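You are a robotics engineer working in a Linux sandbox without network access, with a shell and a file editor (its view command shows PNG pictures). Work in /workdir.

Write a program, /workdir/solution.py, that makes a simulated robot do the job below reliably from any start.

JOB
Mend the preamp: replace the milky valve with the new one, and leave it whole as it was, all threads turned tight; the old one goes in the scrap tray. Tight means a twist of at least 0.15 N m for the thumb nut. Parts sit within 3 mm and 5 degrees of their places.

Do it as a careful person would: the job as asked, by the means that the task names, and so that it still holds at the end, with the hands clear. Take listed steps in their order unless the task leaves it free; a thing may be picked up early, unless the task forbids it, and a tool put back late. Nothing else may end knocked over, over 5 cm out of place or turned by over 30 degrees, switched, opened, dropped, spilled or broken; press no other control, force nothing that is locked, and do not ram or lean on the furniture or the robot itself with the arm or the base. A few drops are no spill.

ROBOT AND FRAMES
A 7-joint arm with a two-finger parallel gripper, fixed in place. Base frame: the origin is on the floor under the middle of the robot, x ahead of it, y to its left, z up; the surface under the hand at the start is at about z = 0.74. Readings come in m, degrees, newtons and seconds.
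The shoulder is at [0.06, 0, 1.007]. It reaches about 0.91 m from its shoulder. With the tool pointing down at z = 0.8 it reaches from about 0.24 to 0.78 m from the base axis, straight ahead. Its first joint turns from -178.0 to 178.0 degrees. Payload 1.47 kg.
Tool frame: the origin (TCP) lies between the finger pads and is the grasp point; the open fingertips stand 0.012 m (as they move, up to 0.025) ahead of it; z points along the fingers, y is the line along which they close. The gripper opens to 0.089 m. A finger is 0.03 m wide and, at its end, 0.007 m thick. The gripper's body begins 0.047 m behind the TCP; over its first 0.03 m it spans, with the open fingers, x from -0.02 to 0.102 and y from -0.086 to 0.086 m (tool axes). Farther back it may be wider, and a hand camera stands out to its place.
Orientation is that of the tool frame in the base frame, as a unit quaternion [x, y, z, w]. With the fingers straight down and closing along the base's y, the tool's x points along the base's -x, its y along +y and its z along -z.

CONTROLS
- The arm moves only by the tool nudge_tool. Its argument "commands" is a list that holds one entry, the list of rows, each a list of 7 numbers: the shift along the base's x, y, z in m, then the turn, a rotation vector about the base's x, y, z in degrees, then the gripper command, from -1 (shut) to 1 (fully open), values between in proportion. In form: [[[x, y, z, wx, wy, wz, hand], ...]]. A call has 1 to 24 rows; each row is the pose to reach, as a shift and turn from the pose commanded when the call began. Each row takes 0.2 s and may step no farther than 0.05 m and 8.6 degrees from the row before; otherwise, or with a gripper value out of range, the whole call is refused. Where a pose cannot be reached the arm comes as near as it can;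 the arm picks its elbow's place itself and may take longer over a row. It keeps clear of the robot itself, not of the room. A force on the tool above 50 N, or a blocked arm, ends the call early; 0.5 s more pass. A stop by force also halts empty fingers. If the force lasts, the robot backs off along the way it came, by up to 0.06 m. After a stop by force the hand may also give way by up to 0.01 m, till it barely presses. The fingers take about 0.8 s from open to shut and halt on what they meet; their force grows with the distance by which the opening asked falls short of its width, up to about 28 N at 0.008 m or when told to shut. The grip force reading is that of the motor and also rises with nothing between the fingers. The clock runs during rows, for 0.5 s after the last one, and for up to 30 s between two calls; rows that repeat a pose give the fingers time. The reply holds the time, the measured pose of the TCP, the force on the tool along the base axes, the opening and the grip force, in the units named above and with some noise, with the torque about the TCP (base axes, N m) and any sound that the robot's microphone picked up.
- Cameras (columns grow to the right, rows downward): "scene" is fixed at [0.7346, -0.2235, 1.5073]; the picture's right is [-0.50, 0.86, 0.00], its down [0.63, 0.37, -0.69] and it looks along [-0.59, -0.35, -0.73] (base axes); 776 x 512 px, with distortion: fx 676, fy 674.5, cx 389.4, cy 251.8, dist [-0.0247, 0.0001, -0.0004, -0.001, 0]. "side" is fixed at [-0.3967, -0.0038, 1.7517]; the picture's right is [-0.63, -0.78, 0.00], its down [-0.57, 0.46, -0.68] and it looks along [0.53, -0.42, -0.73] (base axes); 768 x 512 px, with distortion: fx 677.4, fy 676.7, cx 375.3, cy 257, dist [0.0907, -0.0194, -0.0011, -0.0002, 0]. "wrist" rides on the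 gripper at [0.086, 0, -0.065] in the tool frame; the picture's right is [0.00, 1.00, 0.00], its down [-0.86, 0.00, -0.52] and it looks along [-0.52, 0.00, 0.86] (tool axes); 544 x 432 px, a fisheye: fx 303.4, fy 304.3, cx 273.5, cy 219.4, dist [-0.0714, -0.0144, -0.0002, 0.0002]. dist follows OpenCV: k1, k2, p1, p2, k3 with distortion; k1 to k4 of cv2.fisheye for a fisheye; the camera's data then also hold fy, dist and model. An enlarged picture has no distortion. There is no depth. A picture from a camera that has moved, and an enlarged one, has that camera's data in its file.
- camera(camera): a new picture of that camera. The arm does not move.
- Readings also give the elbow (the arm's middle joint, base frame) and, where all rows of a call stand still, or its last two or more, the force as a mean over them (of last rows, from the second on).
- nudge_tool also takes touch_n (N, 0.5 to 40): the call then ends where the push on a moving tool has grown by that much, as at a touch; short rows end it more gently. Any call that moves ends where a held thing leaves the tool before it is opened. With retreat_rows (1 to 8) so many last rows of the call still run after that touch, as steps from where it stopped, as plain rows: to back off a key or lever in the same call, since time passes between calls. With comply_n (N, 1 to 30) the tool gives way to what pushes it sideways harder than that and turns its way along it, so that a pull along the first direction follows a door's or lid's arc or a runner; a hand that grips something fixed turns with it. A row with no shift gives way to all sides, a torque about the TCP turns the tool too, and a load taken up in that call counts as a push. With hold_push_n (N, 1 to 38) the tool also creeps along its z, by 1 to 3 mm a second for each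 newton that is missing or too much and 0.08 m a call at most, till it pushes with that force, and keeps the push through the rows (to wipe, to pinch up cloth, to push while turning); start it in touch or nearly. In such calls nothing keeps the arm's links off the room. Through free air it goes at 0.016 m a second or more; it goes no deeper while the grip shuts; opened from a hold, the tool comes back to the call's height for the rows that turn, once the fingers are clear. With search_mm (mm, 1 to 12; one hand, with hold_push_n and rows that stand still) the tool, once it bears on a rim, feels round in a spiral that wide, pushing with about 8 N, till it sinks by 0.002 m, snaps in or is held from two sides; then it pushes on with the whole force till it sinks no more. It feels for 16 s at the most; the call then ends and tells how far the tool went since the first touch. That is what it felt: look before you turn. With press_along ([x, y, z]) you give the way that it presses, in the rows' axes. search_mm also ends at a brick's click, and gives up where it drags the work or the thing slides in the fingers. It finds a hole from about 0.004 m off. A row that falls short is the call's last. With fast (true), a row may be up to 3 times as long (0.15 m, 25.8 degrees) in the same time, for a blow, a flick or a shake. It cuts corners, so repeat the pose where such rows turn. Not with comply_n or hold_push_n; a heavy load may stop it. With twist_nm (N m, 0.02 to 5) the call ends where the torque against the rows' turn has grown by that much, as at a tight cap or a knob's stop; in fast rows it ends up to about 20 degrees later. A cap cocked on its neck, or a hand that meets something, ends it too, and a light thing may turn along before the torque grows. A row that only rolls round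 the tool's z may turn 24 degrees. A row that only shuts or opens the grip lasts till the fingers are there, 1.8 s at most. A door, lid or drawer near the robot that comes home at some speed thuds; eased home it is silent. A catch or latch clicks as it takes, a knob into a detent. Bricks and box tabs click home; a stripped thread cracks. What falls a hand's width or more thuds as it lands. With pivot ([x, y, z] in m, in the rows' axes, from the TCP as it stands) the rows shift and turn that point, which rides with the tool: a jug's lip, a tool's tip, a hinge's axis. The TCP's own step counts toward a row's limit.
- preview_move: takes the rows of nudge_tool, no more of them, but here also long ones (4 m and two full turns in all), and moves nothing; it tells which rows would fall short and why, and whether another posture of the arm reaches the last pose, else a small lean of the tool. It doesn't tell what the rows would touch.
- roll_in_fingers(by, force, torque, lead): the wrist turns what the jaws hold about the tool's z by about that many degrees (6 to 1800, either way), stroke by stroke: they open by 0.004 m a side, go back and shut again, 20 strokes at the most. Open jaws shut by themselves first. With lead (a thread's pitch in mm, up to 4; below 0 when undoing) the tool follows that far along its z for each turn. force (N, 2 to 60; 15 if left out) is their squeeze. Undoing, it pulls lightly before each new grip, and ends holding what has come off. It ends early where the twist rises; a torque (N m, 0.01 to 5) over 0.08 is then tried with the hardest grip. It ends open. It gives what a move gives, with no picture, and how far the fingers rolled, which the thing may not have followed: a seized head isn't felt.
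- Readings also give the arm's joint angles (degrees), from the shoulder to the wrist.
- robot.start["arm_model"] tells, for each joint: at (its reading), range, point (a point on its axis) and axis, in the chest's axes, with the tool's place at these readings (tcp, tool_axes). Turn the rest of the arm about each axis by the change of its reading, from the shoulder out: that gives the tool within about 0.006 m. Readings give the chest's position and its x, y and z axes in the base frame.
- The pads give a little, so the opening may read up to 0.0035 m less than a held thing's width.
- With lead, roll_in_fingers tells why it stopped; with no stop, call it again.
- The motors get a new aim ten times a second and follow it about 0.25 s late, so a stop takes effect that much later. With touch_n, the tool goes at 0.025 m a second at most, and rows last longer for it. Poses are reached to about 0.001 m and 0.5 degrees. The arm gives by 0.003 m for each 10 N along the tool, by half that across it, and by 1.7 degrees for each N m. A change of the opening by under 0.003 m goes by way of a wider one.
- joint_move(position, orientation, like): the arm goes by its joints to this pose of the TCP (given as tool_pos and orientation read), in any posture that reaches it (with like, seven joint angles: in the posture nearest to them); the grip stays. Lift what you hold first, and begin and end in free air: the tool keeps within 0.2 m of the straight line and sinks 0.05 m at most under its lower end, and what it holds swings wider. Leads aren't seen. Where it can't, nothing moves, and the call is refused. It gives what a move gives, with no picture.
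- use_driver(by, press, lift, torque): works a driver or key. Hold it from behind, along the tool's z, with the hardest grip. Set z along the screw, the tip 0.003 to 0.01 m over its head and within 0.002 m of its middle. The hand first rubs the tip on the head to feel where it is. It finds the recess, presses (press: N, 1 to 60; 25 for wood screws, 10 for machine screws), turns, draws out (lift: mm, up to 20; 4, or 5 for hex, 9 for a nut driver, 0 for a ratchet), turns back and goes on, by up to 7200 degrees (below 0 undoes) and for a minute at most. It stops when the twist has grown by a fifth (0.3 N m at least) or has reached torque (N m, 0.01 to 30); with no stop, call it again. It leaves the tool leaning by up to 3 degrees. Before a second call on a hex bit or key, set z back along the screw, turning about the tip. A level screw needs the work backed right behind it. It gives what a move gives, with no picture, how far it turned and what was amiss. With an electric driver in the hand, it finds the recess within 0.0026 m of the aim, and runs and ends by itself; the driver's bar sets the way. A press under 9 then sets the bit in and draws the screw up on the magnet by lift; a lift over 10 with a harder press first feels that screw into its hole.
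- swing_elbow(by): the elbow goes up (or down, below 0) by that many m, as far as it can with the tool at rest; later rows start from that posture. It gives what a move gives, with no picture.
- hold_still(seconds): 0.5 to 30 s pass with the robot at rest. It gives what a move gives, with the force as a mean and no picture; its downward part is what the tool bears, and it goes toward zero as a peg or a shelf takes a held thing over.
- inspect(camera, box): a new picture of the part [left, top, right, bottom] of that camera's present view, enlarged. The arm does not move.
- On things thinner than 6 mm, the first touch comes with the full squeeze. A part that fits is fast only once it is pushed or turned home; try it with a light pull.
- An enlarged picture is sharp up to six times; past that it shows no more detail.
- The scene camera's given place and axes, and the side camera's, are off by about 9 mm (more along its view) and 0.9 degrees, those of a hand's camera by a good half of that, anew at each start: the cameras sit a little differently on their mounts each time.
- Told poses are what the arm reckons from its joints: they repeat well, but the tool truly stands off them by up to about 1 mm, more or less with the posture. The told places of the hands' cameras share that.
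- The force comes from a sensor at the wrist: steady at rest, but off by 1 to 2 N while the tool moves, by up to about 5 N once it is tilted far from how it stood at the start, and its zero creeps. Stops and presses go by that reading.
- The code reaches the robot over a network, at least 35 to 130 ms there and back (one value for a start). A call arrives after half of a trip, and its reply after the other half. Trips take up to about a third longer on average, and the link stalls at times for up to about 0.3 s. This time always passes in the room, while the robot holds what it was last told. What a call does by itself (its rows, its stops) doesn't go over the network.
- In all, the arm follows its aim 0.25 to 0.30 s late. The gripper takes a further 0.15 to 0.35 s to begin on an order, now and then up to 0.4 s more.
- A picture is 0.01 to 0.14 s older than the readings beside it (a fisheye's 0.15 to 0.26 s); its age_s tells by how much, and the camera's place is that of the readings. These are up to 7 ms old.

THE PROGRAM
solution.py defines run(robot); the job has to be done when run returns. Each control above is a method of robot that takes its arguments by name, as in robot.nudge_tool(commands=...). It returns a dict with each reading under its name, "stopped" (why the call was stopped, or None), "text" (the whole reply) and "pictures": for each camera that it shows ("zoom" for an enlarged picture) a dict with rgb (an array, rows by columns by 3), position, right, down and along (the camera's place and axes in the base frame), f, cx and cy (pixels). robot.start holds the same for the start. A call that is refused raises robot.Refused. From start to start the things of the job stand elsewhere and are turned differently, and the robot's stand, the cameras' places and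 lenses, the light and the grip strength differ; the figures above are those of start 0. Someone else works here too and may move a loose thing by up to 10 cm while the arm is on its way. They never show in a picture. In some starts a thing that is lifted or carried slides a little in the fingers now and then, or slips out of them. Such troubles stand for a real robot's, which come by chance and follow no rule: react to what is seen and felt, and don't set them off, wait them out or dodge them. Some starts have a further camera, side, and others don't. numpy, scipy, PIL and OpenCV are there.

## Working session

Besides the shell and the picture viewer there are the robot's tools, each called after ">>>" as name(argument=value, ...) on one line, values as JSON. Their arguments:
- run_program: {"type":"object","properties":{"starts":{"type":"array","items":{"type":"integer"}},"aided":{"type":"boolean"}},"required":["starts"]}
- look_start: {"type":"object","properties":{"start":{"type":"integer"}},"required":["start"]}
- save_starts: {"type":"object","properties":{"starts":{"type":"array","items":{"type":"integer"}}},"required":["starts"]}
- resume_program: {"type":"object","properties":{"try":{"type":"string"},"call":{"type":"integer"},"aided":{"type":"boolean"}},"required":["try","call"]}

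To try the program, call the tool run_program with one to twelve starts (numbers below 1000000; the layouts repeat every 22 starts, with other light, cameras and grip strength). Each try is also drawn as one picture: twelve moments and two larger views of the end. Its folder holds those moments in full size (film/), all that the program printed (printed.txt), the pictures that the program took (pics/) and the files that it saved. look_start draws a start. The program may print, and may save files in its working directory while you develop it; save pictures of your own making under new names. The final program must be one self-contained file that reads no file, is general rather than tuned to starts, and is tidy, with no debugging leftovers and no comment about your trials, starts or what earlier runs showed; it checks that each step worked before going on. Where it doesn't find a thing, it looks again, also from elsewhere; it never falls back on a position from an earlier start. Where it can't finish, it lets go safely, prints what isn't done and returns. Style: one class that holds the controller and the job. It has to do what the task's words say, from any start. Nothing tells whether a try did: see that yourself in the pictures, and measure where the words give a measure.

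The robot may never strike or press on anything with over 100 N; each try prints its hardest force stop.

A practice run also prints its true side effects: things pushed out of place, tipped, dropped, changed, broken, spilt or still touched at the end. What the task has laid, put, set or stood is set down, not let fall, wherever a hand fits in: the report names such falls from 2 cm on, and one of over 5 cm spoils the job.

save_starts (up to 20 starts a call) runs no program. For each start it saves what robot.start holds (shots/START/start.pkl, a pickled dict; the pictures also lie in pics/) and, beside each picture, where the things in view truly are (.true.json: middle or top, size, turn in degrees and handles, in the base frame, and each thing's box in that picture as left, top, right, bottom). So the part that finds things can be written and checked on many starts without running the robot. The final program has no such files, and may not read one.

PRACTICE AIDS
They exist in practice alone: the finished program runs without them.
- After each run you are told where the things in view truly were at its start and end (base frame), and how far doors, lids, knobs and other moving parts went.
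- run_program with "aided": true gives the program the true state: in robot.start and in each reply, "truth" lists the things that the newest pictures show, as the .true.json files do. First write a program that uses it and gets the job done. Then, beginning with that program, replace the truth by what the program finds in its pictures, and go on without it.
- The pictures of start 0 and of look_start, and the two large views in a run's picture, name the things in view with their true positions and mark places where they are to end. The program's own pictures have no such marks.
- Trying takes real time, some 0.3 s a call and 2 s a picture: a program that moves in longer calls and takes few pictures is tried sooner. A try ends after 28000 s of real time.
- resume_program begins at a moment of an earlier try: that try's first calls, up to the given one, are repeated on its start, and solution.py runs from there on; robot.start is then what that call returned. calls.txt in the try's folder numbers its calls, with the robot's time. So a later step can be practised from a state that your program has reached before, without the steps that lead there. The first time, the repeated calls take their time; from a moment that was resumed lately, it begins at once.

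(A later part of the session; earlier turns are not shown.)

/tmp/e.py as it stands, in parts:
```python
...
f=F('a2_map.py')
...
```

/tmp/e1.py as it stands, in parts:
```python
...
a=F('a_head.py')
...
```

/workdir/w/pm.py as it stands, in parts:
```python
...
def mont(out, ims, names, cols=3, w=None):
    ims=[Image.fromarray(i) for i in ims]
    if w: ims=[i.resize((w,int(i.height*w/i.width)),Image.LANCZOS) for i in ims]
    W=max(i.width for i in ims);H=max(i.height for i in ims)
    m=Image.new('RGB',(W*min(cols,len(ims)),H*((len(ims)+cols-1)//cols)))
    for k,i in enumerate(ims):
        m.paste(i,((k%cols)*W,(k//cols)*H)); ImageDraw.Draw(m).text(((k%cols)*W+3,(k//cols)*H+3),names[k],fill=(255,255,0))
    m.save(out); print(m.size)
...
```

>>> run_program(starts=[236,237,238,239,240,241,242,243,244,245,246,247], aided=false)

```text
start 236: the program ran to its end; ended at 672 s after 397 calls; force stops 0; side effects: none; picture: runs/049_start236/film.png
truly, at the start (base frame, m): valve guard middle [0.556, 0.095, 0.859], turned -90.0 degrees; thumb nut middle [0.556, 0.163, 0.892], turned -90.0 degrees; thumb nut middle [0.556, 0.027, 0.892], turned -90.0 degrees; valve middle [0.556, 0.121, 0.828], turned -90.0 degrees; new valve middle [0.484, -0.153, 0.782], turned -136.0 degrees; milky valve middle [0.556, 0.069, 0.828], turned -90.0 degrees; scrap tray top [0.545, 0.293, 0.744], turned -63.0 degrees; pop shield middle [0.585, -0.23, 0.869], turned -40.0 degrees; stand stem middle [0.495, -0.26, 0.78], turned -90.0 degrees; shield holder middle [0.585, -0.23, 0.752], turned -40.0 degrees; stand base middle [0.54, -0.378, 0.758], turned -90.0 degrees; preamp gain knob middle [0.513, 0.031, 0.764], turned to -140.0 degrees (shut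 -140.0, open 140.0); valve holder middle [0.667, -0.071, 0.751], turned -78.0 degrees
truly, at the end (base frame, m): valve guard middle [0.556, 0.095, 0.859], turned -90.0 degrees; thumb nut middle [0.555, 0.163, 0.892], turned -19.0 degrees; thumb nut middle [0.555, 0.027, 0.892], turned 67.0 degrees; valve middle [0.555, 0.121, 0.828], turned -90.0 degrees; new valve middle [0.555, 0.069, 0.828], turned -90.0 degrees; milky valve middle [0.545, 0.292, 0.759], turned 126.0 degrees; scrap tray top [0.545, 0.293, 0.744], turned -63.0 degrees; pop shield middle [0.585, -0.23, 0.869], turned -40.0 degrees; valve preamp middle [0.579, 0.095, 0.817], turned -90.0 degrees; preamp gain knob middle [0.512, 0.031, 0.764], turned to -140.0 degrees (shut -140.0, open 140.0); valve holder middle [0.667, -0.071, 0.751], turned -78.0 degrees
truly, parts that move: preamp gain knob turns from -140 (shut) to 140 (open) degrees: -140 at the start, -140 to -140 on the way, -140 at the end; red power switch turns from -14 (shut) to 14 (open) degrees: -14 at the start, -14 to -14 on the way, -14 at the end; desktop synth cutoff knob turns from -140 (shut) to 140 (open) degrees: 75 at the start, 75 to 75 on the way, 75 at the end; desktop synth volume knob turns from -140 (shut) to 140 (open) degrees: -60 at the start, -60 to -60 on the way, -60 at the end
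The preamp is mended.

start 237: the program ran to its end; ended at 684 s after 395 calls; force stops 0; side effects: none; picture: runs/049_start237/film.png
truly, at the start (base frame, m): valve guard middle [0.248, -0.609, 0.859], turned -135.0 degrees; thumb nut middle [0.296, -0.561, 0.892], turned -135.0 degrees; thumb nut middle [0.2, -0.657, 0.892], turned -135.0 degrees; valve middle [0.267, -0.59, 0.828], turned -135.0 degrees; new valve middle [0.045, -0.647, 0.782], turned 118.0 degrees; milky valve middle [0.23, -0.627, 0.828], turned -135.0 degrees; scrap tray top [0.391, -0.516, 0.744], turned -124.0 degrees; preamp gain knob middle [0.173, -0.624, 0.764], turned to -140.0 degrees (shut -140.0, open 140.0); valve preamp middle [0.265, -0.626, 0.817], turned -135.0 degrees; scrap tray middle [0.391, -0.516, 0.754], turned -124.0 degrees; pop shield middle [0.039, -0.859, 0.869], turned -85.0 degrees
truly, at the end (base frame, m): valve guard middle [0.248, -0.609, 0.859], turned -135.0 degrees; thumb nut middle [0.296, -0.56, 0.892], turned 66.0 degrees; thumb nut middle [0.2, -0.656, 0.892], turned 48.0 degrees; valve middle [0.266, -0.59, 0.828], turned -135.0 degrees; new valve middle [0.23, -0.627, 0.828], turned -135.0 degrees; milky valve middle [0.39, -0.513, 0.759], turned -116.0 degrees; scrap tray top [0.393, -0.518, 0.744], turned -124.0 degrees; preamp gain knob middle [0.173, -0.624, 0.764], turned to -140.0 degrees (shut -140.0, open 140.0); valve preamp middle [0.265, -0.625, 0.817], turned -135.0 degrees; pop shield middle [0.039, -0.859, 0.869], turned -85.0 degrees
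truly, parts that move: preamp gain knob turns from -140 (shut) to 140 (open) degrees: -140 at the start, -140 to -140 on the way, -140 at the end; red power switch turns from -14 (shut) to 14 (open) degrees: -14 at the start, -14 to -14 on the way, -14 at the end; desktop synth cutoff knob turns from -140 (shut) to 140 (open) degrees: 75 at the start, 75 to 75 on the way, 75 at the end; desktop synth volume knob turns from -140 (shut) to 140 (open) degrees: -60 at the start, -60 to -60 on the way, -60 at the end
The preamp is mended.

start 238: the program ran to its end; ended at 798 s after 450 calls; force stops 0; side effects: none; picture: runs/049_start238/film.png
truly, at the start (base frame, m): valve guard middle [0.496, -0.432, 0.859], turned -135.0 degrees; thumb nut middle [0.544, -0.384, 0.892], turned -135.0 degrees; thumb nut middle [0.448, -0.48, 0.892], turned -135.0 degrees; valve middle [0.514, -0.414, 0.828], turned -135.0 degrees; new valve middle [0.464, -0.583, 0.782], turned -31.0 degrees; milky valve middle [0.477, -0.45, 0.828], turned -135.0 degrees; scrap tray top [0.605, -0.26, 0.744], turned -126.0 degrees; preamp gain knob middle [0.42, -0.447, 0.764], turned to -140.0 degrees (shut -140.0, open 140.0); scrap tray middle [0.605, -0.26, 0.754], turned -126.0 degrees; valve preamp middle [0.513, -0.449, 0.817], turned -135.0 degrees
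truly, at the end (base frame, m): valve guard middle [0.496, -0.432, 0.859], turned -135.0 degrees; thumb nut middle [0.543, -0.383, 0.892], turned -135.0 degrees; thumb nut middle [0.447, -0.48, 0.892], turned 70.0 degrees; valve middle [0.514, -0.413, 0.828], turned -135.0 degrees; new valve middle [0.477, -0.45, 0.828], turned -135.0 degrees; milky valve middle [0.609, -0.264, 0.759], turned 62.0 degrees; scrap tray top [0.604, -0.259, 0.744], turned -126.0 degrees; pop shield middle [0.286, -0.682, 0.869], turned -85.0 degrees; preamp gain knob middle [0.42, -0.447, 0.764], turned to -140.0 degrees (shut -140.0, open 140.0); valve preamp middle [0.512, -0.449, 0.817], turned -135.0 degrees; valve holder middle [0.372, -0.527, 0.751], turned -165.0 degrees
truly, parts that move: preamp gain knob turns from -140 (shut) to 140 (open) degrees: -140 at the start, -140 to -140 on the way, -140 at the end; red power switch turns from -14 (shut) to 14 (open) degrees: -14 at the start, -14 to -14 on the way, -14 at the end; desktop synth cutoff knob turns from -140 (shut) to 140 (open) degrees: 75 at the start, 75 to 75 on the way, 75 at the end; desktop synth volume knob turns from -140 (shut) to 140 (open) degrees: -60 at the start, -60 to -60 on the way, -60 at the end
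Setback: the left nut slipped out of the fingers.
The preamp is mended.

start 239: the program ran to its end; ended at 695 s after 407 calls; force stops 0; side effects: none; picture: runs/049_start239/film.png
truly, at the start (base frame, m): valve guard middle [0.496, -0.361, 0.859], turned -135.0 degrees; thumb nut middle [0.544, -0.313, 0.892], turned -135.0 degrees; thumb nut middle [0.448, -0.41, 0.892], turned -135.0 degrees; valve middle [0.514, -0.343, 0.828], turned -135.0 degrees; new valve middle [0.392, -0.483, 0.782], turned 45.0 degrees; milky valve middle [0.477, -0.38, 0.828], turned -135.0 degrees; scrap tray top [0.632, -0.261, 0.744], turned -138.0 degrees
truly, at the end (base frame, m): valve guard middle [0.495, -0.361, 0.859], turned -135.0 degrees; thumb nut middle [0.543, -0.313, 0.892], turned -82.0 degrees; thumb nut middle [0.446, -0.408, 0.892], turned 67.0 degrees; valve middle [0.513, -0.343, 0.828], turned -135.0 degrees; new valve middle [0.476, -0.379, 0.828], turned -134.0 degrees; milky valve middle [0.629, -0.26, 0.759], turned 33.0 degrees; scrap tray top [0.632, -0.262, 0.744], turned -138.0 degrees; pop shield middle [0.286, -0.612, 0.869], turned -85.0 degrees; valve preamp middle [0.512, -0.378, 0.817], turned -135.0 degrees; preamp gain knob middle [0.419, -0.375, 0.764], turned to -140.0 degrees (shut -140.0, open 140.0); valve holder middle [0.39, -0.329, 0.751], turned -161.0 degrees; leaflet middle [0.691, -0.503, 0.873], turned -131.0 degrees
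truly, parts that move: red power switch turns from -14 (shut) to 14 (open) degrees: -14 at the start, -14 to -14 on the way, -14 at the end; preamp gain knob turns from -140 (shut) to 140 (open) degrees: -140 at the start, -140 to -140 on the way, -140 at the end; desktop synth cutoff knob turns from -140 (shut) to 140 (open) degrees: 75 at the start, 75 to 75 on the way, 75 at the end
The preamp is mended.

start 240: the program ran to its end; ended at 672 s after 399 calls; force stops 0; side effects: none; picture: runs/049_start240/film.png
truly, at the start (base frame, m): valve guard middle [0.195, -0.506, 0.859], turned -180.0 degrees; thumb nut middle [0.263, -0.506, 0.892], turned -180.0 degrees; thumb nut middle [0.127, -0.506, 0.892], turned -180.0 degrees; valve middle [0.221, -0.506, 0.828], turned -180.0 degrees; new valve middle [0.001, -0.522, 0.782], turned -140.0 degrees; milky valve middle [0.169, -0.506, 0.828], turned -180.0 degrees; scrap tray top [0.381, -0.44, 0.744], turned 158.0 degrees
truly, at the end (base frame, m): valve guard middle [0.194, -0.506, 0.859], turned 180.0 degrees; thumb nut middle [0.263, -0.506, 0.892], turned -116.0 degrees; thumb nut middle [0.127, -0.505, 0.892], turned 27.0 degrees; valve middle [0.221, -0.506, 0.828], turned 180.0 degrees; new valve middle [0.169, -0.505, 0.828], turned -180.0 degrees; milky valve middle [0.381, -0.437, 0.759], turned -31.0 degrees; scrap tray top [0.381, -0.441, 0.744], turned 158.0 degrees; pop shield middle [-0.13, -0.535, 0.869], turned -130.0 degrees; valve preamp middle [0.195, -0.53, 0.817], turned 180.0 degrees; preamp gain knob middle [0.131, -0.463, 0.764], turned to -140.0 degrees (shut -140.0, open 140.0); valve holder middle [0.036, -0.613, 0.751], turned 152.0 degrees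; leaflet middle [0.241, -0.787, 0.873], turned 176.0 degrees
truly, parts that move: red power switch turns from -14 (shut) to 14 (open) degrees: -14 at the start, -14 to -14 on the way, -14 at the end; preamp gain knob turns from -140 (shut) to 140 (open) degrees: -140 at the start, -140 to -140 on the way, -140 at the end; desktop synth cutoff knob turns from -140 (shut) to 140 (open) degrees: 75 at the start, 75 to 75 on the way, 75 at the end
The preamp is mended.

start 241: the program ran to its end; ended at 691 s after 403 calls; force stops 0; side effects: none; picture: runs/049_start241/film.png
truly, at the start (base frame, m): valve guard middle [0.531, -0.326, 0.859], turned -135.0 degrees; thumb nut middle [0.579, -0.278, 0.892], turned -135.0 degrees; thumb nut middle [0.483, -0.374, 0.892], turned -135.0 degrees; valve middle [0.549, -0.308, 0.828], turned -135.0 degrees; new valve middle [0.45, -0.242, 0.782], turned -110.0 degrees; milky valve middle [0.513, -0.344, 0.828], turned -135.0 degrees; scrap tray top [0.648, -0.19, 0.744], turned -122.0 degrees; pop shield middle [0.322, -0.576, 0.869], turned -85.0 degrees; stand stem middle [0.237, -0.534, 0.78], turned -135.0 degrees; shield holder middle [0.322, -0.576, 0.752], turned -85.0 degrees; stand base middle [0.185, -0.649, 0.758], turned -135.0 degrees; preamp gain knob middle [0.456, -0.341, 0.764], turned to -140.0 degrees (shut -140.0, open 140.0); valve holder middle [0.441, -0.465, 0.751], turned -162.0 degrees
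truly, at the end (base frame, m): valve guard middle [0.532, -0.326, 0.859], turned -135.0 degrees; thumb nut middle [0.579, -0.278, 0.892], turned -49.0 degrees; thumb nut middle [0.483, -0.374, 0.892], turned 108.0 degrees; valve middle [0.549, -0.307, 0.828], turned -135.0 degrees; new valve middle [0.512, -0.344, 0.828], turned -135.0 degrees; milky valve middle [0.653, -0.194, 0.76], turned -138.0 degrees; scrap tray top [0.646, -0.189, 0.744], turned -122.0 degrees; pop shield middle [0.322, -0.576, 0.869], turned -85.0 degrees; valve preamp middle [0.548, -0.343, 0.817], turned -135.0 degrees; preamp gain knob middle [0.455, -0.34, 0.764], turned to -140.0 degrees (shut -140.0, open 140.0); valve holder middle [0.441, -0.465, 0.751], turned -162.0 degrees
truly, parts that move: preamp gain knob turns from -140 (shut) to 140 (open) degrees: -140 at the start, -140 to -140 on the way, -140 at the end; red power switch turns from -14 (shut) to 14 (open) degrees: -14 at the start, -14 to -14 on the way, -14 at the end; desktop synth cutoff knob turns from -140 (shut) to 140 (open) degrees: 75 at the start, 75 to 75 on the way, 75 at the end; desktop synth volume knob turns from -140 (shut) to 140 (open) degrees: -60 at the start, -60 to -60 on the way, -60 at the end
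The preamp is mended.

start 242: the program ran to its end; ended at 840 s after 471 calls; force stops 0; side effects: none; picture: runs/049_start242/film.png
truly, at the start (base frame, m): valve guard middle [0.195, -0.506, 0.859], turned -180.0 degrees; thumb nut middle [0.263, -0.506, 0.892], turned -180.0 degrees; thumb nut middle [0.127, -0.506, 0.892], turned -180.0 degrees; valve middle [0.221, -0.506, 0.828], turned -180.0 degrees; new valve middle [0.077, -0.345, 0.782], turned 108.0 degrees; milky valve middle [0.169, -0.506, 0.828], turned -180.0 degrees; scrap tray top [0.385, -0.537, 0.744], turned -167.0 degrees; preamp gain knob middle [0.131, -0.463, 0.764], turned to -140.0 degrees (shut -140.0, open 140.0); pop shield middle [-0.13, -0.535, 0.869], turned -130.0 degrees; valve preamp middle [0.195, -0.53, 0.817], turned -180.0 degrees; valve holder middle [-0.007, -0.445, 0.751], turned -149.0 degrees
truly, at the end (base frame, m): valve guard middle [0.195, -0.506, 0.859], turned -180.0 degrees; thumb nut middle [0.263, -0.506, 0.892], turned -102.0 degrees; thumb nut middle [0.127, -0.505, 0.892], turned 65.0 degrees; valve middle [0.221, -0.505, 0.828], turned 180.0 degrees; new valve middle [0.169, -0.505, 0.828], turned -180.0 degrees; milky valve middle [0.386, -0.541, 0.759], turned -175.0 degrees; scrap tray top [0.384, -0.536, 0.744], turned -167.0 degrees; pop shield middle [-0.13, -0.535, 0.869], turned -130.0 degrees; valve preamp middle [0.195, -0.529, 0.817], turned 180.0 degrees; preamp gain knob middle [0.131, -0.463, 0.764], turned to -140.0 degrees (shut -140.0, open 140.0); valve holder middle [-0.007, -0.445, 0.751], turned -149.0 degrees
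truly, parts that move: preamp gain knob turns from -140 (shut) to 140 (open) degrees: -140 at the start, -140 to -140 on the way, -140 at the end; red power switch turns from -14 (shut) to 14 (open) degrees: -14 at the start, -14 to -14 on the way, -14 at the end; desktop synth cutoff knob turns from -140 (shut) to 140 (open) degrees: 75 at the start, 75 to 75 on the way, 75 at the end; desktop synth volume knob turns from -140 (shut) to 140 (open) degrees: -60 at the start, -60 to -60 on the way, -60 at the end
Setback: the right nut slipped out of the fingers.
Setback: the right nut slipped out of the fingers.
The preamp is mended.

start 243: the program ran to its end; ended at 780 s after 441 calls; force stops 0; side effects: none; picture: runs/049_start243/film.png
truly, at the start (base frame, m): valve guard middle [0.566, -0.291, 0.859], turned -135.0 degrees; thumb nut middle [0.614, -0.243, 0.892], turned -135.0 degrees; thumb nut middle [0.518, -0.339, 0.892], turned -135.0 degrees; valve middle [0.585, -0.272, 0.828], turned -135.0 degrees; new valve middle [0.43, -0.33, 0.755], turned 158.0 degrees; milky valve middle [0.548, -0.309, 0.828], turned -135.0 degrees; scrap tray top [0.716, -0.173, 0.744], turned -162.0 degrees; valve holder middle [0.431, -0.234, 0.751], turned -112.0 degrees; preamp gain knob middle [0.491, -0.306, 0.764], turned to -140.0 degrees (shut -140.0, open 140.0)
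truly, at the end (base frame, m): valve guard middle [0.567, -0.29, 0.859], turned -135.0 degrees; thumb nut middle [0.614, -0.242, 0.892], turned -65.0 degrees; thumb nut middle [0.518, -0.338, 0.892], turned 94.0 degrees; valve middle [0.585, -0.272, 0.828], turned -135.0 degrees; new valve middle [0.548, -0.308, 0.828], turned -136.0 degrees; milky valve middle [0.713, -0.171, 0.759], turned 9.0 degrees; scrap tray top [0.718, -0.176, 0.744], turned -162.0 degrees; pop shield middle [0.357, -0.541, 0.869], turned -85.0 degrees; valve preamp middle [0.583, -0.307, 0.817], turned -135.0 degrees; preamp gain knob middle [0.491, -0.305, 0.764], turned to -140.0 degrees (shut -140.0, open 140.0); valve holder middle [0.431, -0.234, 0.751], turned -112.0 degrees
truly, parts that move: preamp gain knob turns from -140 (shut) to 140 (open) degrees: -140 at the start, -140 to -140 on the way, -140 at the end; red power switch turns from -14 (shut) to 14 (open) degrees: -14 at the start, -14 to -14 on the way, -14 at the end; desktop synth cutoff knob turns from -140 (shut) to 140 (open) degrees: 75 at the start, 75 to 75 on the way, 75 at the end
The preamp is mended.

start 244: the program ran to its end; ended at 651 s after 390 calls; force stops 0; side effects: none; picture: runs/049_start244/film.png
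truly, at the start (base frame, m): valve guard middle [0.566, -0.291, 0.859], turned -135.0 degrees; thumb nut middle [0.614, -0.243, 0.892], turned -135.0 degrees; thumb nut middle [0.518, -0.339, 0.892], turned -135.0 degrees; valve middle [0.585, -0.272, 0.828], turned -135.0 degrees; new valve middle [0.384, -0.203, 0.782], turned 132.0 degrees; milky valve middle [0.548, -0.309, 0.828], turned -135.0 degrees; scrap tray top [0.672, -0.127, 0.744], turned -125.0 degrees
truly, at the end (base frame, m): valve guard middle [0.567, -0.29, 0.859], turned -135.0 degrees; thumb nut middle [0.614, -0.242, 0.892], turned -65.0 degrees; thumb nut middle [0.518, -0.338, 0.892], turned 48.0 degrees; valve middle [0.585, -0.272, 0.828], turned -135.0 degrees; new valve middle [0.548, -0.309, 0.828], turned -135.0 degrees; milky valve middle [0.674, -0.13, 0.759], turned 63.0 degrees; scrap tray top [0.672, -0.126, 0.744], turned -125.0 degrees; pop shield middle [0.357, -0.541, 0.869], turned -85.0 degrees; valve preamp middle [0.583, -0.307, 0.817], turned -135.0 degrees; preamp gain knob middle [0.491, -0.305, 0.764], turned to -140.0 degrees (shut -140.0, open 140.0); valve holder middle [0.411, -0.411, 0.751], turned -145.0 degrees
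truly, parts that move: red power switch turns from -14 (shut) to 14 (open) degrees: -14 at the start, -14 to -14 on the way, -14 at the end; preamp gain knob turns from -140 (shut) to 140 (open) degrees: -140 at the start, -140 to -140 on the way, -140 at the end; desktop synth cutoff knob turns from -140 (shut) to 140 (open) degrees: 75 at the start, 75 to 75 on the way, 75 at the end
The preamp is mended.

start 245: the program ran to its end; ended at 812 s after 470 calls; force stops 0; side effects: none; picture: runs/049_start245/film.png
truly, at the start (base frame, m): valve guard middle [0.566, -0.291, 0.859], turned -135.0 degrees; thumb nut middle [0.614, -0.243, 0.892], turned -135.0 degrees; thumb nut middle [0.518, -0.339, 0.892], turned -135.0 degrees; valve middle [0.585, -0.272, 0.828], turned -135.0 degrees; new valve middle [0.435, -0.285, 0.782], turned 124.0 degrees; milky valve middle [0.548, -0.309, 0.828], turned -135.0 degrees; scrap tray top [0.725, -0.18, 0.744], turned -137.0 degrees; preamp gain knob middle [0.491, -0.306, 0.764], turned to -140.0 degrees (shut -140.0, open 140.0); pop shield middle [0.357, -0.541, 0.869], turned -85.0 degrees; valve preamp middle [0.583, -0.308, 0.817], turned -135.0 degrees; stand stem middle [0.272, -0.499, 0.78], turned -135.0 degrees; valve holder middle [0.509, -0.486, 0.751], turned -161.0 degrees; shield holder middle [0.357, -0.541, 0.752], turned -85.0 degrees
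truly, at the end (base frame, m): valve guard middle [0.565, -0.291, 0.859], turned -135.0 degrees; thumb nut middle [0.614, -0.242, 0.892], turned -71.0 degrees; thumb nut middle [0.518, -0.338, 0.892], turned 44.0 degrees; valve middle [0.585, -0.272, 0.828], turned -135.0 degrees; new valve middle [0.548, -0.309, 0.828], turned -135.0 degrees; milky valve middle [0.721, -0.179, 0.759], turned 35.0 degrees; scrap tray top [0.725, -0.181, 0.744], turned -137.0 degrees; pop shield middle [0.357, -0.541, 0.869], turned -85.0 degrees; valve preamp middle [0.583, -0.307, 0.817], turned -135.0 degrees; preamp gain knob middle [0.491, -0.305, 0.764], turned to -140.0 degrees (shut -140.0, open 140.0); valve holder middle [0.509, -0.486, 0.751], turned -161.0 degrees
truly, parts that move: preamp gain knob turns from -140 (shut) to 140 (open) degrees: -140 at the start, -140 to -140 on the way, -140 at the end; red power switch turns from -14 (shut) to 14 (open) degrees: -14 at the start, -14 to -14 on the way, -14 at the end; desktop synth cutoff knob turns from -140 (shut) to 140 (open) degrees: 75 at the start, 75 to 75 on the way, 75 at the end; desktop synth volume knob turns from -140 (shut) to 140 (open) degrees: -60 at the start, -60 to -60 on the way, -60 at the end
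Setback: the right nut slipped out of the fingers.
Setback: the fingers met something on their way down.
The preamp is mended.

start 246: the program ran to its end; ended at 706 s after 399 calls; force stops 0; side effects: none; picture: runs/049_start246/film.png
truly, at the start (base frame, m): valve guard middle [0.556, 0.145, 0.859], turned -90.0 degrees; thumb nut middle [0.556, 0.213, 0.892], turned -90.0 degrees; thumb nut middle [0.556, 0.077, 0.892], turned -90.0 degrees; valve middle [0.556, 0.171, 0.828], turned -90.0 degrees; new valve middle [0.425, 0.303, 0.782], turned 48.0 degrees; milky valve middle [0.556, 0.119, 0.828], turned -90.0 degrees; scrap tray top [0.675, 0.328, 0.744], turned -97.0 degrees; preamp gain knob middle [0.513, 0.081, 0.764], turned to -140.0 degrees (shut -140.0, open 140.0); valve preamp middle [0.58, 0.145, 0.817], turned -90.0 degrees; pop shield middle [0.585, -0.18, 0.869], turned -40.0 degrees
truly, at the end (base frame, m): valve guard middle [0.555, 0.145, 0.859], turned -89.0 degrees; thumb nut middle [0.555, 0.213, 0.892], turned -29.0 degrees; thumb nut middle [0.556, 0.077, 0.892], turned 161.0 degrees; valve middle [0.555, 0.171, 0.828], turned -90.0 degrees; new valve middle [0.556, 0.119, 0.828], turned -89.0 degrees; milky valve middle [0.671, 0.327, 0.759], turned 75.0 degrees; scrap tray top [0.678, 0.329, 0.744], turned -97.0 degrees; pop shield middle [0.585, -0.18, 0.869], turned -40.0 degrees; valve preamp middle [0.579, 0.145, 0.817], turned -90.0 degrees; preamp gain knob middle [0.513, 0.081, 0.764], turned to -140.0 degrees (shut -140.0, open 140.0); valve holder middle [0.654, -0.053, 0.751], turned -72.0 degrees
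truly, parts that move: preamp gain knob turns from -140 (shut) to 140 (open) degrees: -140 at the start, -140 to -140 on the way, -140 at the end; red power switch turns from -14 (shut) to 14 (open) degrees: -14 at the start, -14 to -14 on the way, -14 at the end; desktop synth cutoff knob turns from -140 (shut) to 140 (open) degrees: 75 at the start, 75 to 75 on the way, 75 at the end; desktop synth volume knob turns from -140 (shut) to 140 (open) degrees: -60 at the start, -60 to -60 on the way, -60 at the end
The preamp is mended.

start 247: the program ran to its end; ended at 786 s after 446 calls; force stops 0; side effects: none; picture: runs/049_start247/film.png
truly, at the start (base frame, m): valve guard middle [0.245, -0.556, 0.859], turned -180.0 degrees; thumb nut middle [0.313, -0.556, 0.892], turned -180.0 degrees; thumb nut middle [0.177, -0.556, 0.892], turned -180.0 degrees; valve middle [0.271, -0.556, 0.828], turned -180.0 degrees; new valve middle [0.149, -0.383, 0.782], turned -61.0 degrees; milky valve middle [0.219, -0.556, 0.828], turned -180.0 degrees; scrap tray top [0.433, -0.566, 0.744], turned 168.0 degrees
truly, at the end (base frame, m): valve guard middle [0.244, -0.556, 0.859], turned -180.0 degrees; thumb nut middle [0.313, -0.556, 0.892], turned -106.0 degrees; thumb nut middle [0.177, -0.556, 0.892], turned 9.0 degrees; valve middle [0.271, -0.556, 0.828], turned -180.0 degrees; new valve middle [0.219, -0.556, 0.828], turned 180.0 degrees; milky valve middle [0.432, -0.561, 0.759], turned -20.0 degrees; scrap tray top [0.433, -0.567, 0.744], turned 168.0 degrees; pop shield middle [-0.08, -0.585, 0.869], turned -130.0 degrees; valve preamp middle [0.245, -0.58, 0.817], turned -180.0 degrees; preamp gain knob middle [0.181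, -0.513, 0.764], turned to -140.0 degrees (shut -140.0, open 140.0); leaflet middle [0.251, -0.826, 0.873], turned 165.0 degrees; valve holder middle [0.027, -0.538, 0.751], turned 161.0 degrees
truly, parts that move: red power switch turns from -14 (shut) to 14 (open) degrees: -14 at the start, -14 to -14 on the way, -14 at the end; desktop synth cutoff knob turns from -140 (shut) to 140 (open) degrees: 75 at the start, 75 to 75 on the way, 75 at the end; preamp gain knob turns from -140 (shut) to 140 (open) degrees: -140 at the start, -140 to -140 on the way, -140 at the end
Setback: the left nut slipped out of the fingers.
The preamp is mended.
```

```bash
cd /workdir && cp solution.py good_049.py; cat w/rp.py | head -40; ls runs/049_start245; grep -n "" runs/049_start245/calls.txt | sed -n 1,5p | cut -c1-220
```

```text
import sys,json; sys.path.insert(0,'/workdir/w')
from st import *
import glob
def pic(run,n):
    f=glob.glob(f'/workdir/runs/{run}/pics/{n:03d}_[wz]*.png')[0]; p=json.load(open(f[:-4]+'.json')); p['rgb']=cv2.imread(f)[...,::-1].copy()
    if 'dist' in p: p['dist']=np.array(p['dist'])
    return p
def screens(p):
    lens=(np.array([0.086,0,-0.065]),np.array([[0,1,0],[-.857,0,-.515],[-.515,0,.857]]).T)
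    tool=compose(told_pose(p),invert(lens)); palm=box_points((-0.02,-0.04,-0.048),(0.045,0.04,-0.046),0.02)
    return [moved(tool,b) for b in (palm,*finger_sections(.089))]
class R(Mender):
    def __init__(s,run,guess):
        class Rb: Refused=KeyError
        rb=Rb(); p=pic(run,0); rb.start=dict(opening=.089,pictures={'wrist':p},tool_pos=[.3,0,1.1],orientation=[0,1,0,0]); Mender.__init__(s,rb); s.run_=run; s.preamp=guess; s.queue=[]
    def travel(s,g): pass
    def look(s,*a,**k):
        n=s.queue.pop(0); p=pic(s.run_,n); v=make_view(p,s.mount,s.bench_colour,screens(p)); v['n']=n; s.last=getattr(s,'last',[])+[v]; return v
    def fit_preamp(s,views,*a,**k):
        return Mender.fit_preamp(s,views,*a,**k)
    def make_chart(s,views): s.chart=1
def show(m,views,pose,out='/tmp/a.png',cols=5,px=260):
    ims=[]
    for v in views:
        c=moved(pose,[0,.02,CHASSIS_TOP]); p=project(v,c); r=v['f']*.13/np.linalg.norm(c-v['position']); s=px/(2*r)
        M=np.array([[s,0,px/2-s*p[0]],[0,s,px/2-s*p[1]]]); im=cv2.warpAffine(np.ascontiguousarray(v['rgb'][...,::-1]),M,(px,px))
        o=placed(m.preamp_outline(moved(invert(pose),v['position']),True),*pose)
        for u in project(v,o[:,:3])@M[:,:2].T+M[:,2]: cv2.circle(im,(int(u[0]),int(u[1])),1,(0,255,0),-1)
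        cv2.putText(im,str(v['n']),(2,12),0,.4,(0,255,255)); ims.append(im)
    while len(ims)%cols: ims.append(0*ims[0])
    cv2.imwrite(out,np.vstack([np.hstack(ims[i:i+cols]) for i in range(0,len(ims),cols)]))
if __name__=='__main__':
    m=R('040_start222',(np.array([.566,-.291,0]),turn('z',-135)))
    m.queue=[7,9,12,14,17,19,22,28,30,34,37,39,41]; m.survey(); print(m.mount[0])
    for n in (48,120,184):
        m.queue=[n]; print(m.attempt(m.confirm_preamp,m.look()))
        m.fitted-={dict([(48,'left nut'),(120,'right nut'),(184,'guard')])[n]}
    for n in (206,209): m.queue=[n]; print(m.attempt(m.confirm_preamp,m.look()))
    m.last=[]; m.queue=[217,219,221,224,226,228,230,232,234,241,243,245,248]; print(m.attempt(m.survey)); show(m,m.last,m.preamp)
calls.txt
film
film.png
pics
printed.txt
solution.py
1:1 1.4 s nudge_tool
2:2 2.4 s joint_move
3:3 3.2 s nudge_tool
4:4 9.2 s nudge_tool
5:5 12.0 s nudge_tool
```

View /workdir/runs/049_start245/film.png

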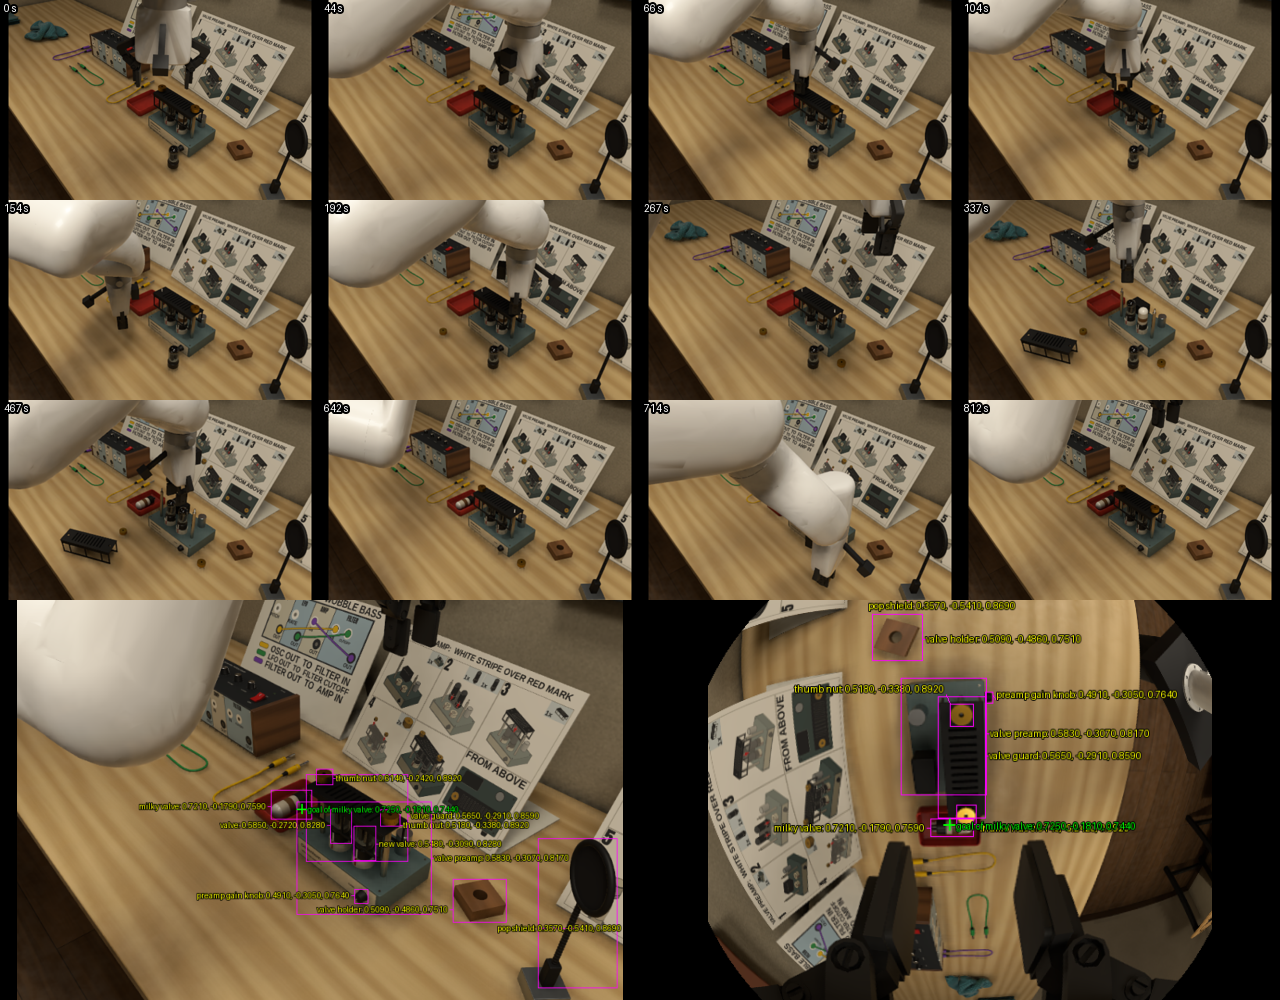

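```bash
cd /workdir && awk '$2>636 && $2<740' runs/049_start245/calls.txt | tr '\n' ';' ; echo; ls runs/049_start245/pics | awk -F_ '$1>375 && $1<440' | grep png | tr '\n' ' '; cat runs/049_start245/printed.txt; cat w/pm.py | head -20
```

```text
368 639.7 s nudge_tool;369 642.1 s nudge_tool;370 643.4 s nudge_tool;371 643.5 s camera;372 646.2 s nudge_tool;373 646.2 s camera;374 648.5 s nudge_tool;375 648.6 s camera;376 652.7 s nudge_tool;377 652.8 s camera;378 655.3 s nudge_tool;379 655.4 s camera;380 657.8 s nudge_tool;381 657.9 s camera;382 661.8 s nudge_tool;383 661.9 s camera;384 664.4 s nudge_tool;385 664.5 s camera;386 666.5 s nudge_tool;387 666.6 s camera;388 672.8 s nudge_tool;389 674.2 s nudge_tool;390 674.3 s camera;391 676.7 s nudge_tool;392 678.5 s nudge_tool;393 678.6 s camera;394 680.5 s nudge_tool;395 681.5 s nudge_tool;396 681.6 s camera;397 684.0 s nudge_tool;398 686.1 s nudge_tool;399 687.5 s nudge_tool;400 689.0 s nudge_tool;401 690.4 s nudge_tool;402 690.5 s inspect;403 691.6 s nudge_tool;404 693.0 s nudge_tool;405 695.1 s nudge_tool;406 696.4 s nudge_tool;407 697.7 s nudge_tool;408 699.3 s nudge_tool;409 702.2 s nudge_tool;410 703.2 s nudge_tool;411 703.3 s camera;412 705.2 s nudge_tool;413 706.3 s nudge_tool;414 706.3 s camera;415 708.8 s nudge_tool;416 710.8 s nudge_tool;417 712.2 s nudge_tool;418 713.8 s nudge_tool;419 718.4 s nudge_tool;420 720.6 s nudge_tool;421 720.7 s inspect;422 721.9 s nudge_tool;423 724.2 s nudge_tool;424 725.5 s nudge_tool;425 726.7 s nudge_tool;426 727.9 s nudge_tool;427 731.7 s nudge_tool;428 733.4 s nudge_tool;429 736.0 s nudge_tool;430 737.5 s nudge_tool;431 739.1 s nudge_tool;
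403_wrist.png 406_wrist.png 409_wrist.png 419_wrist.png 421_wrist.png 423_wrist.png 425_wrist.png 427_wrist.png 429_wrist.png 431_wrist.png 433_wrist.png 435_wrist.png 438_wrist.png Setback: the right nut slipped out of the fingers.
Setback: the fingers met something on their way down.
The preamp is mended.
import sys,pickle,numpy as np
from PIL import Image, ImageDraw
def mont(out, ims, names, cols=3, w=None):
    ims=[Image.fromarray(i) for i in ims]
    if w: ims=[i.resize((w,int(i.height*w/i.width)),Image.LANCZOS) for i in ims]
    W=max(i.width for i in ims);H=max(i.height for i in ims)
    m=Image.new('RGB',(W*min(cols,len(ims)),H*((len(ims)+cols-1)//cols)))
    for k,i in enumerate(ims):
        m.paste(i,((k%cols)*W,(k//cols)*H)); ImageDraw.Draw(m).text(((k%cols)*W+3,(k//cols)*H+3),names[k],fill=(255,255,0))
    m.save(out); print(m.size)
if __name__=='__main__':
    fs=sys.argv[4:]
    mont(sys.argv[1],[pickle.load(open(f,'rb'))[0]['rgb'] for f in fs],['/'.join(f.split('/')[-2:]) for f in fs],int(sys.argv[2]),int(sys.argv[3]) or None)
```

```bash
cd /workdir && ls runs/049_start245/pics | grep png | tail -32 | tr '\n' ' '; python - <<'E'
import sys,glob; sys.path.insert(0,'/workdir/w')
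from pm import *
fs=sorted(glob.glob('/workdir/runs/049_start245/pics/*.png'))
fs=[f for f in fs if int(f.split('/')[-1][:3])>=400]
fs=fs[:3]+fs[-9:]
mont('/tmp/a.png',[np.array(Image.open(f).convert('RGB')) for f in fs],[f.split('/')[-1] for f in fs],4,330)
E
```

```text
287_wrist.png 288_zoom.png 289_zoom.png 305_zoom.png 308_wrist.png 311_wrist.png 314_wrist.png 320_wrist.png 329_wrist.png 332_wrist.png 335_wrist.png 338_wrist.png 344_zoom.png 403_wrist.png 406_wrist.png 409_wrist.png 419_wrist.png 421_wrist.png 423_wrist.png 425_wrist.png 427_wrist.png 429_wrist.png 431_wrist.png 433_wrist.png 435_wrist.png 438_wrist.png 442_wrist.png 445_wrist.png 451_zoom.png 460_wrist.png 463_wrist.png 471_zoom.png (1320, 990)
```

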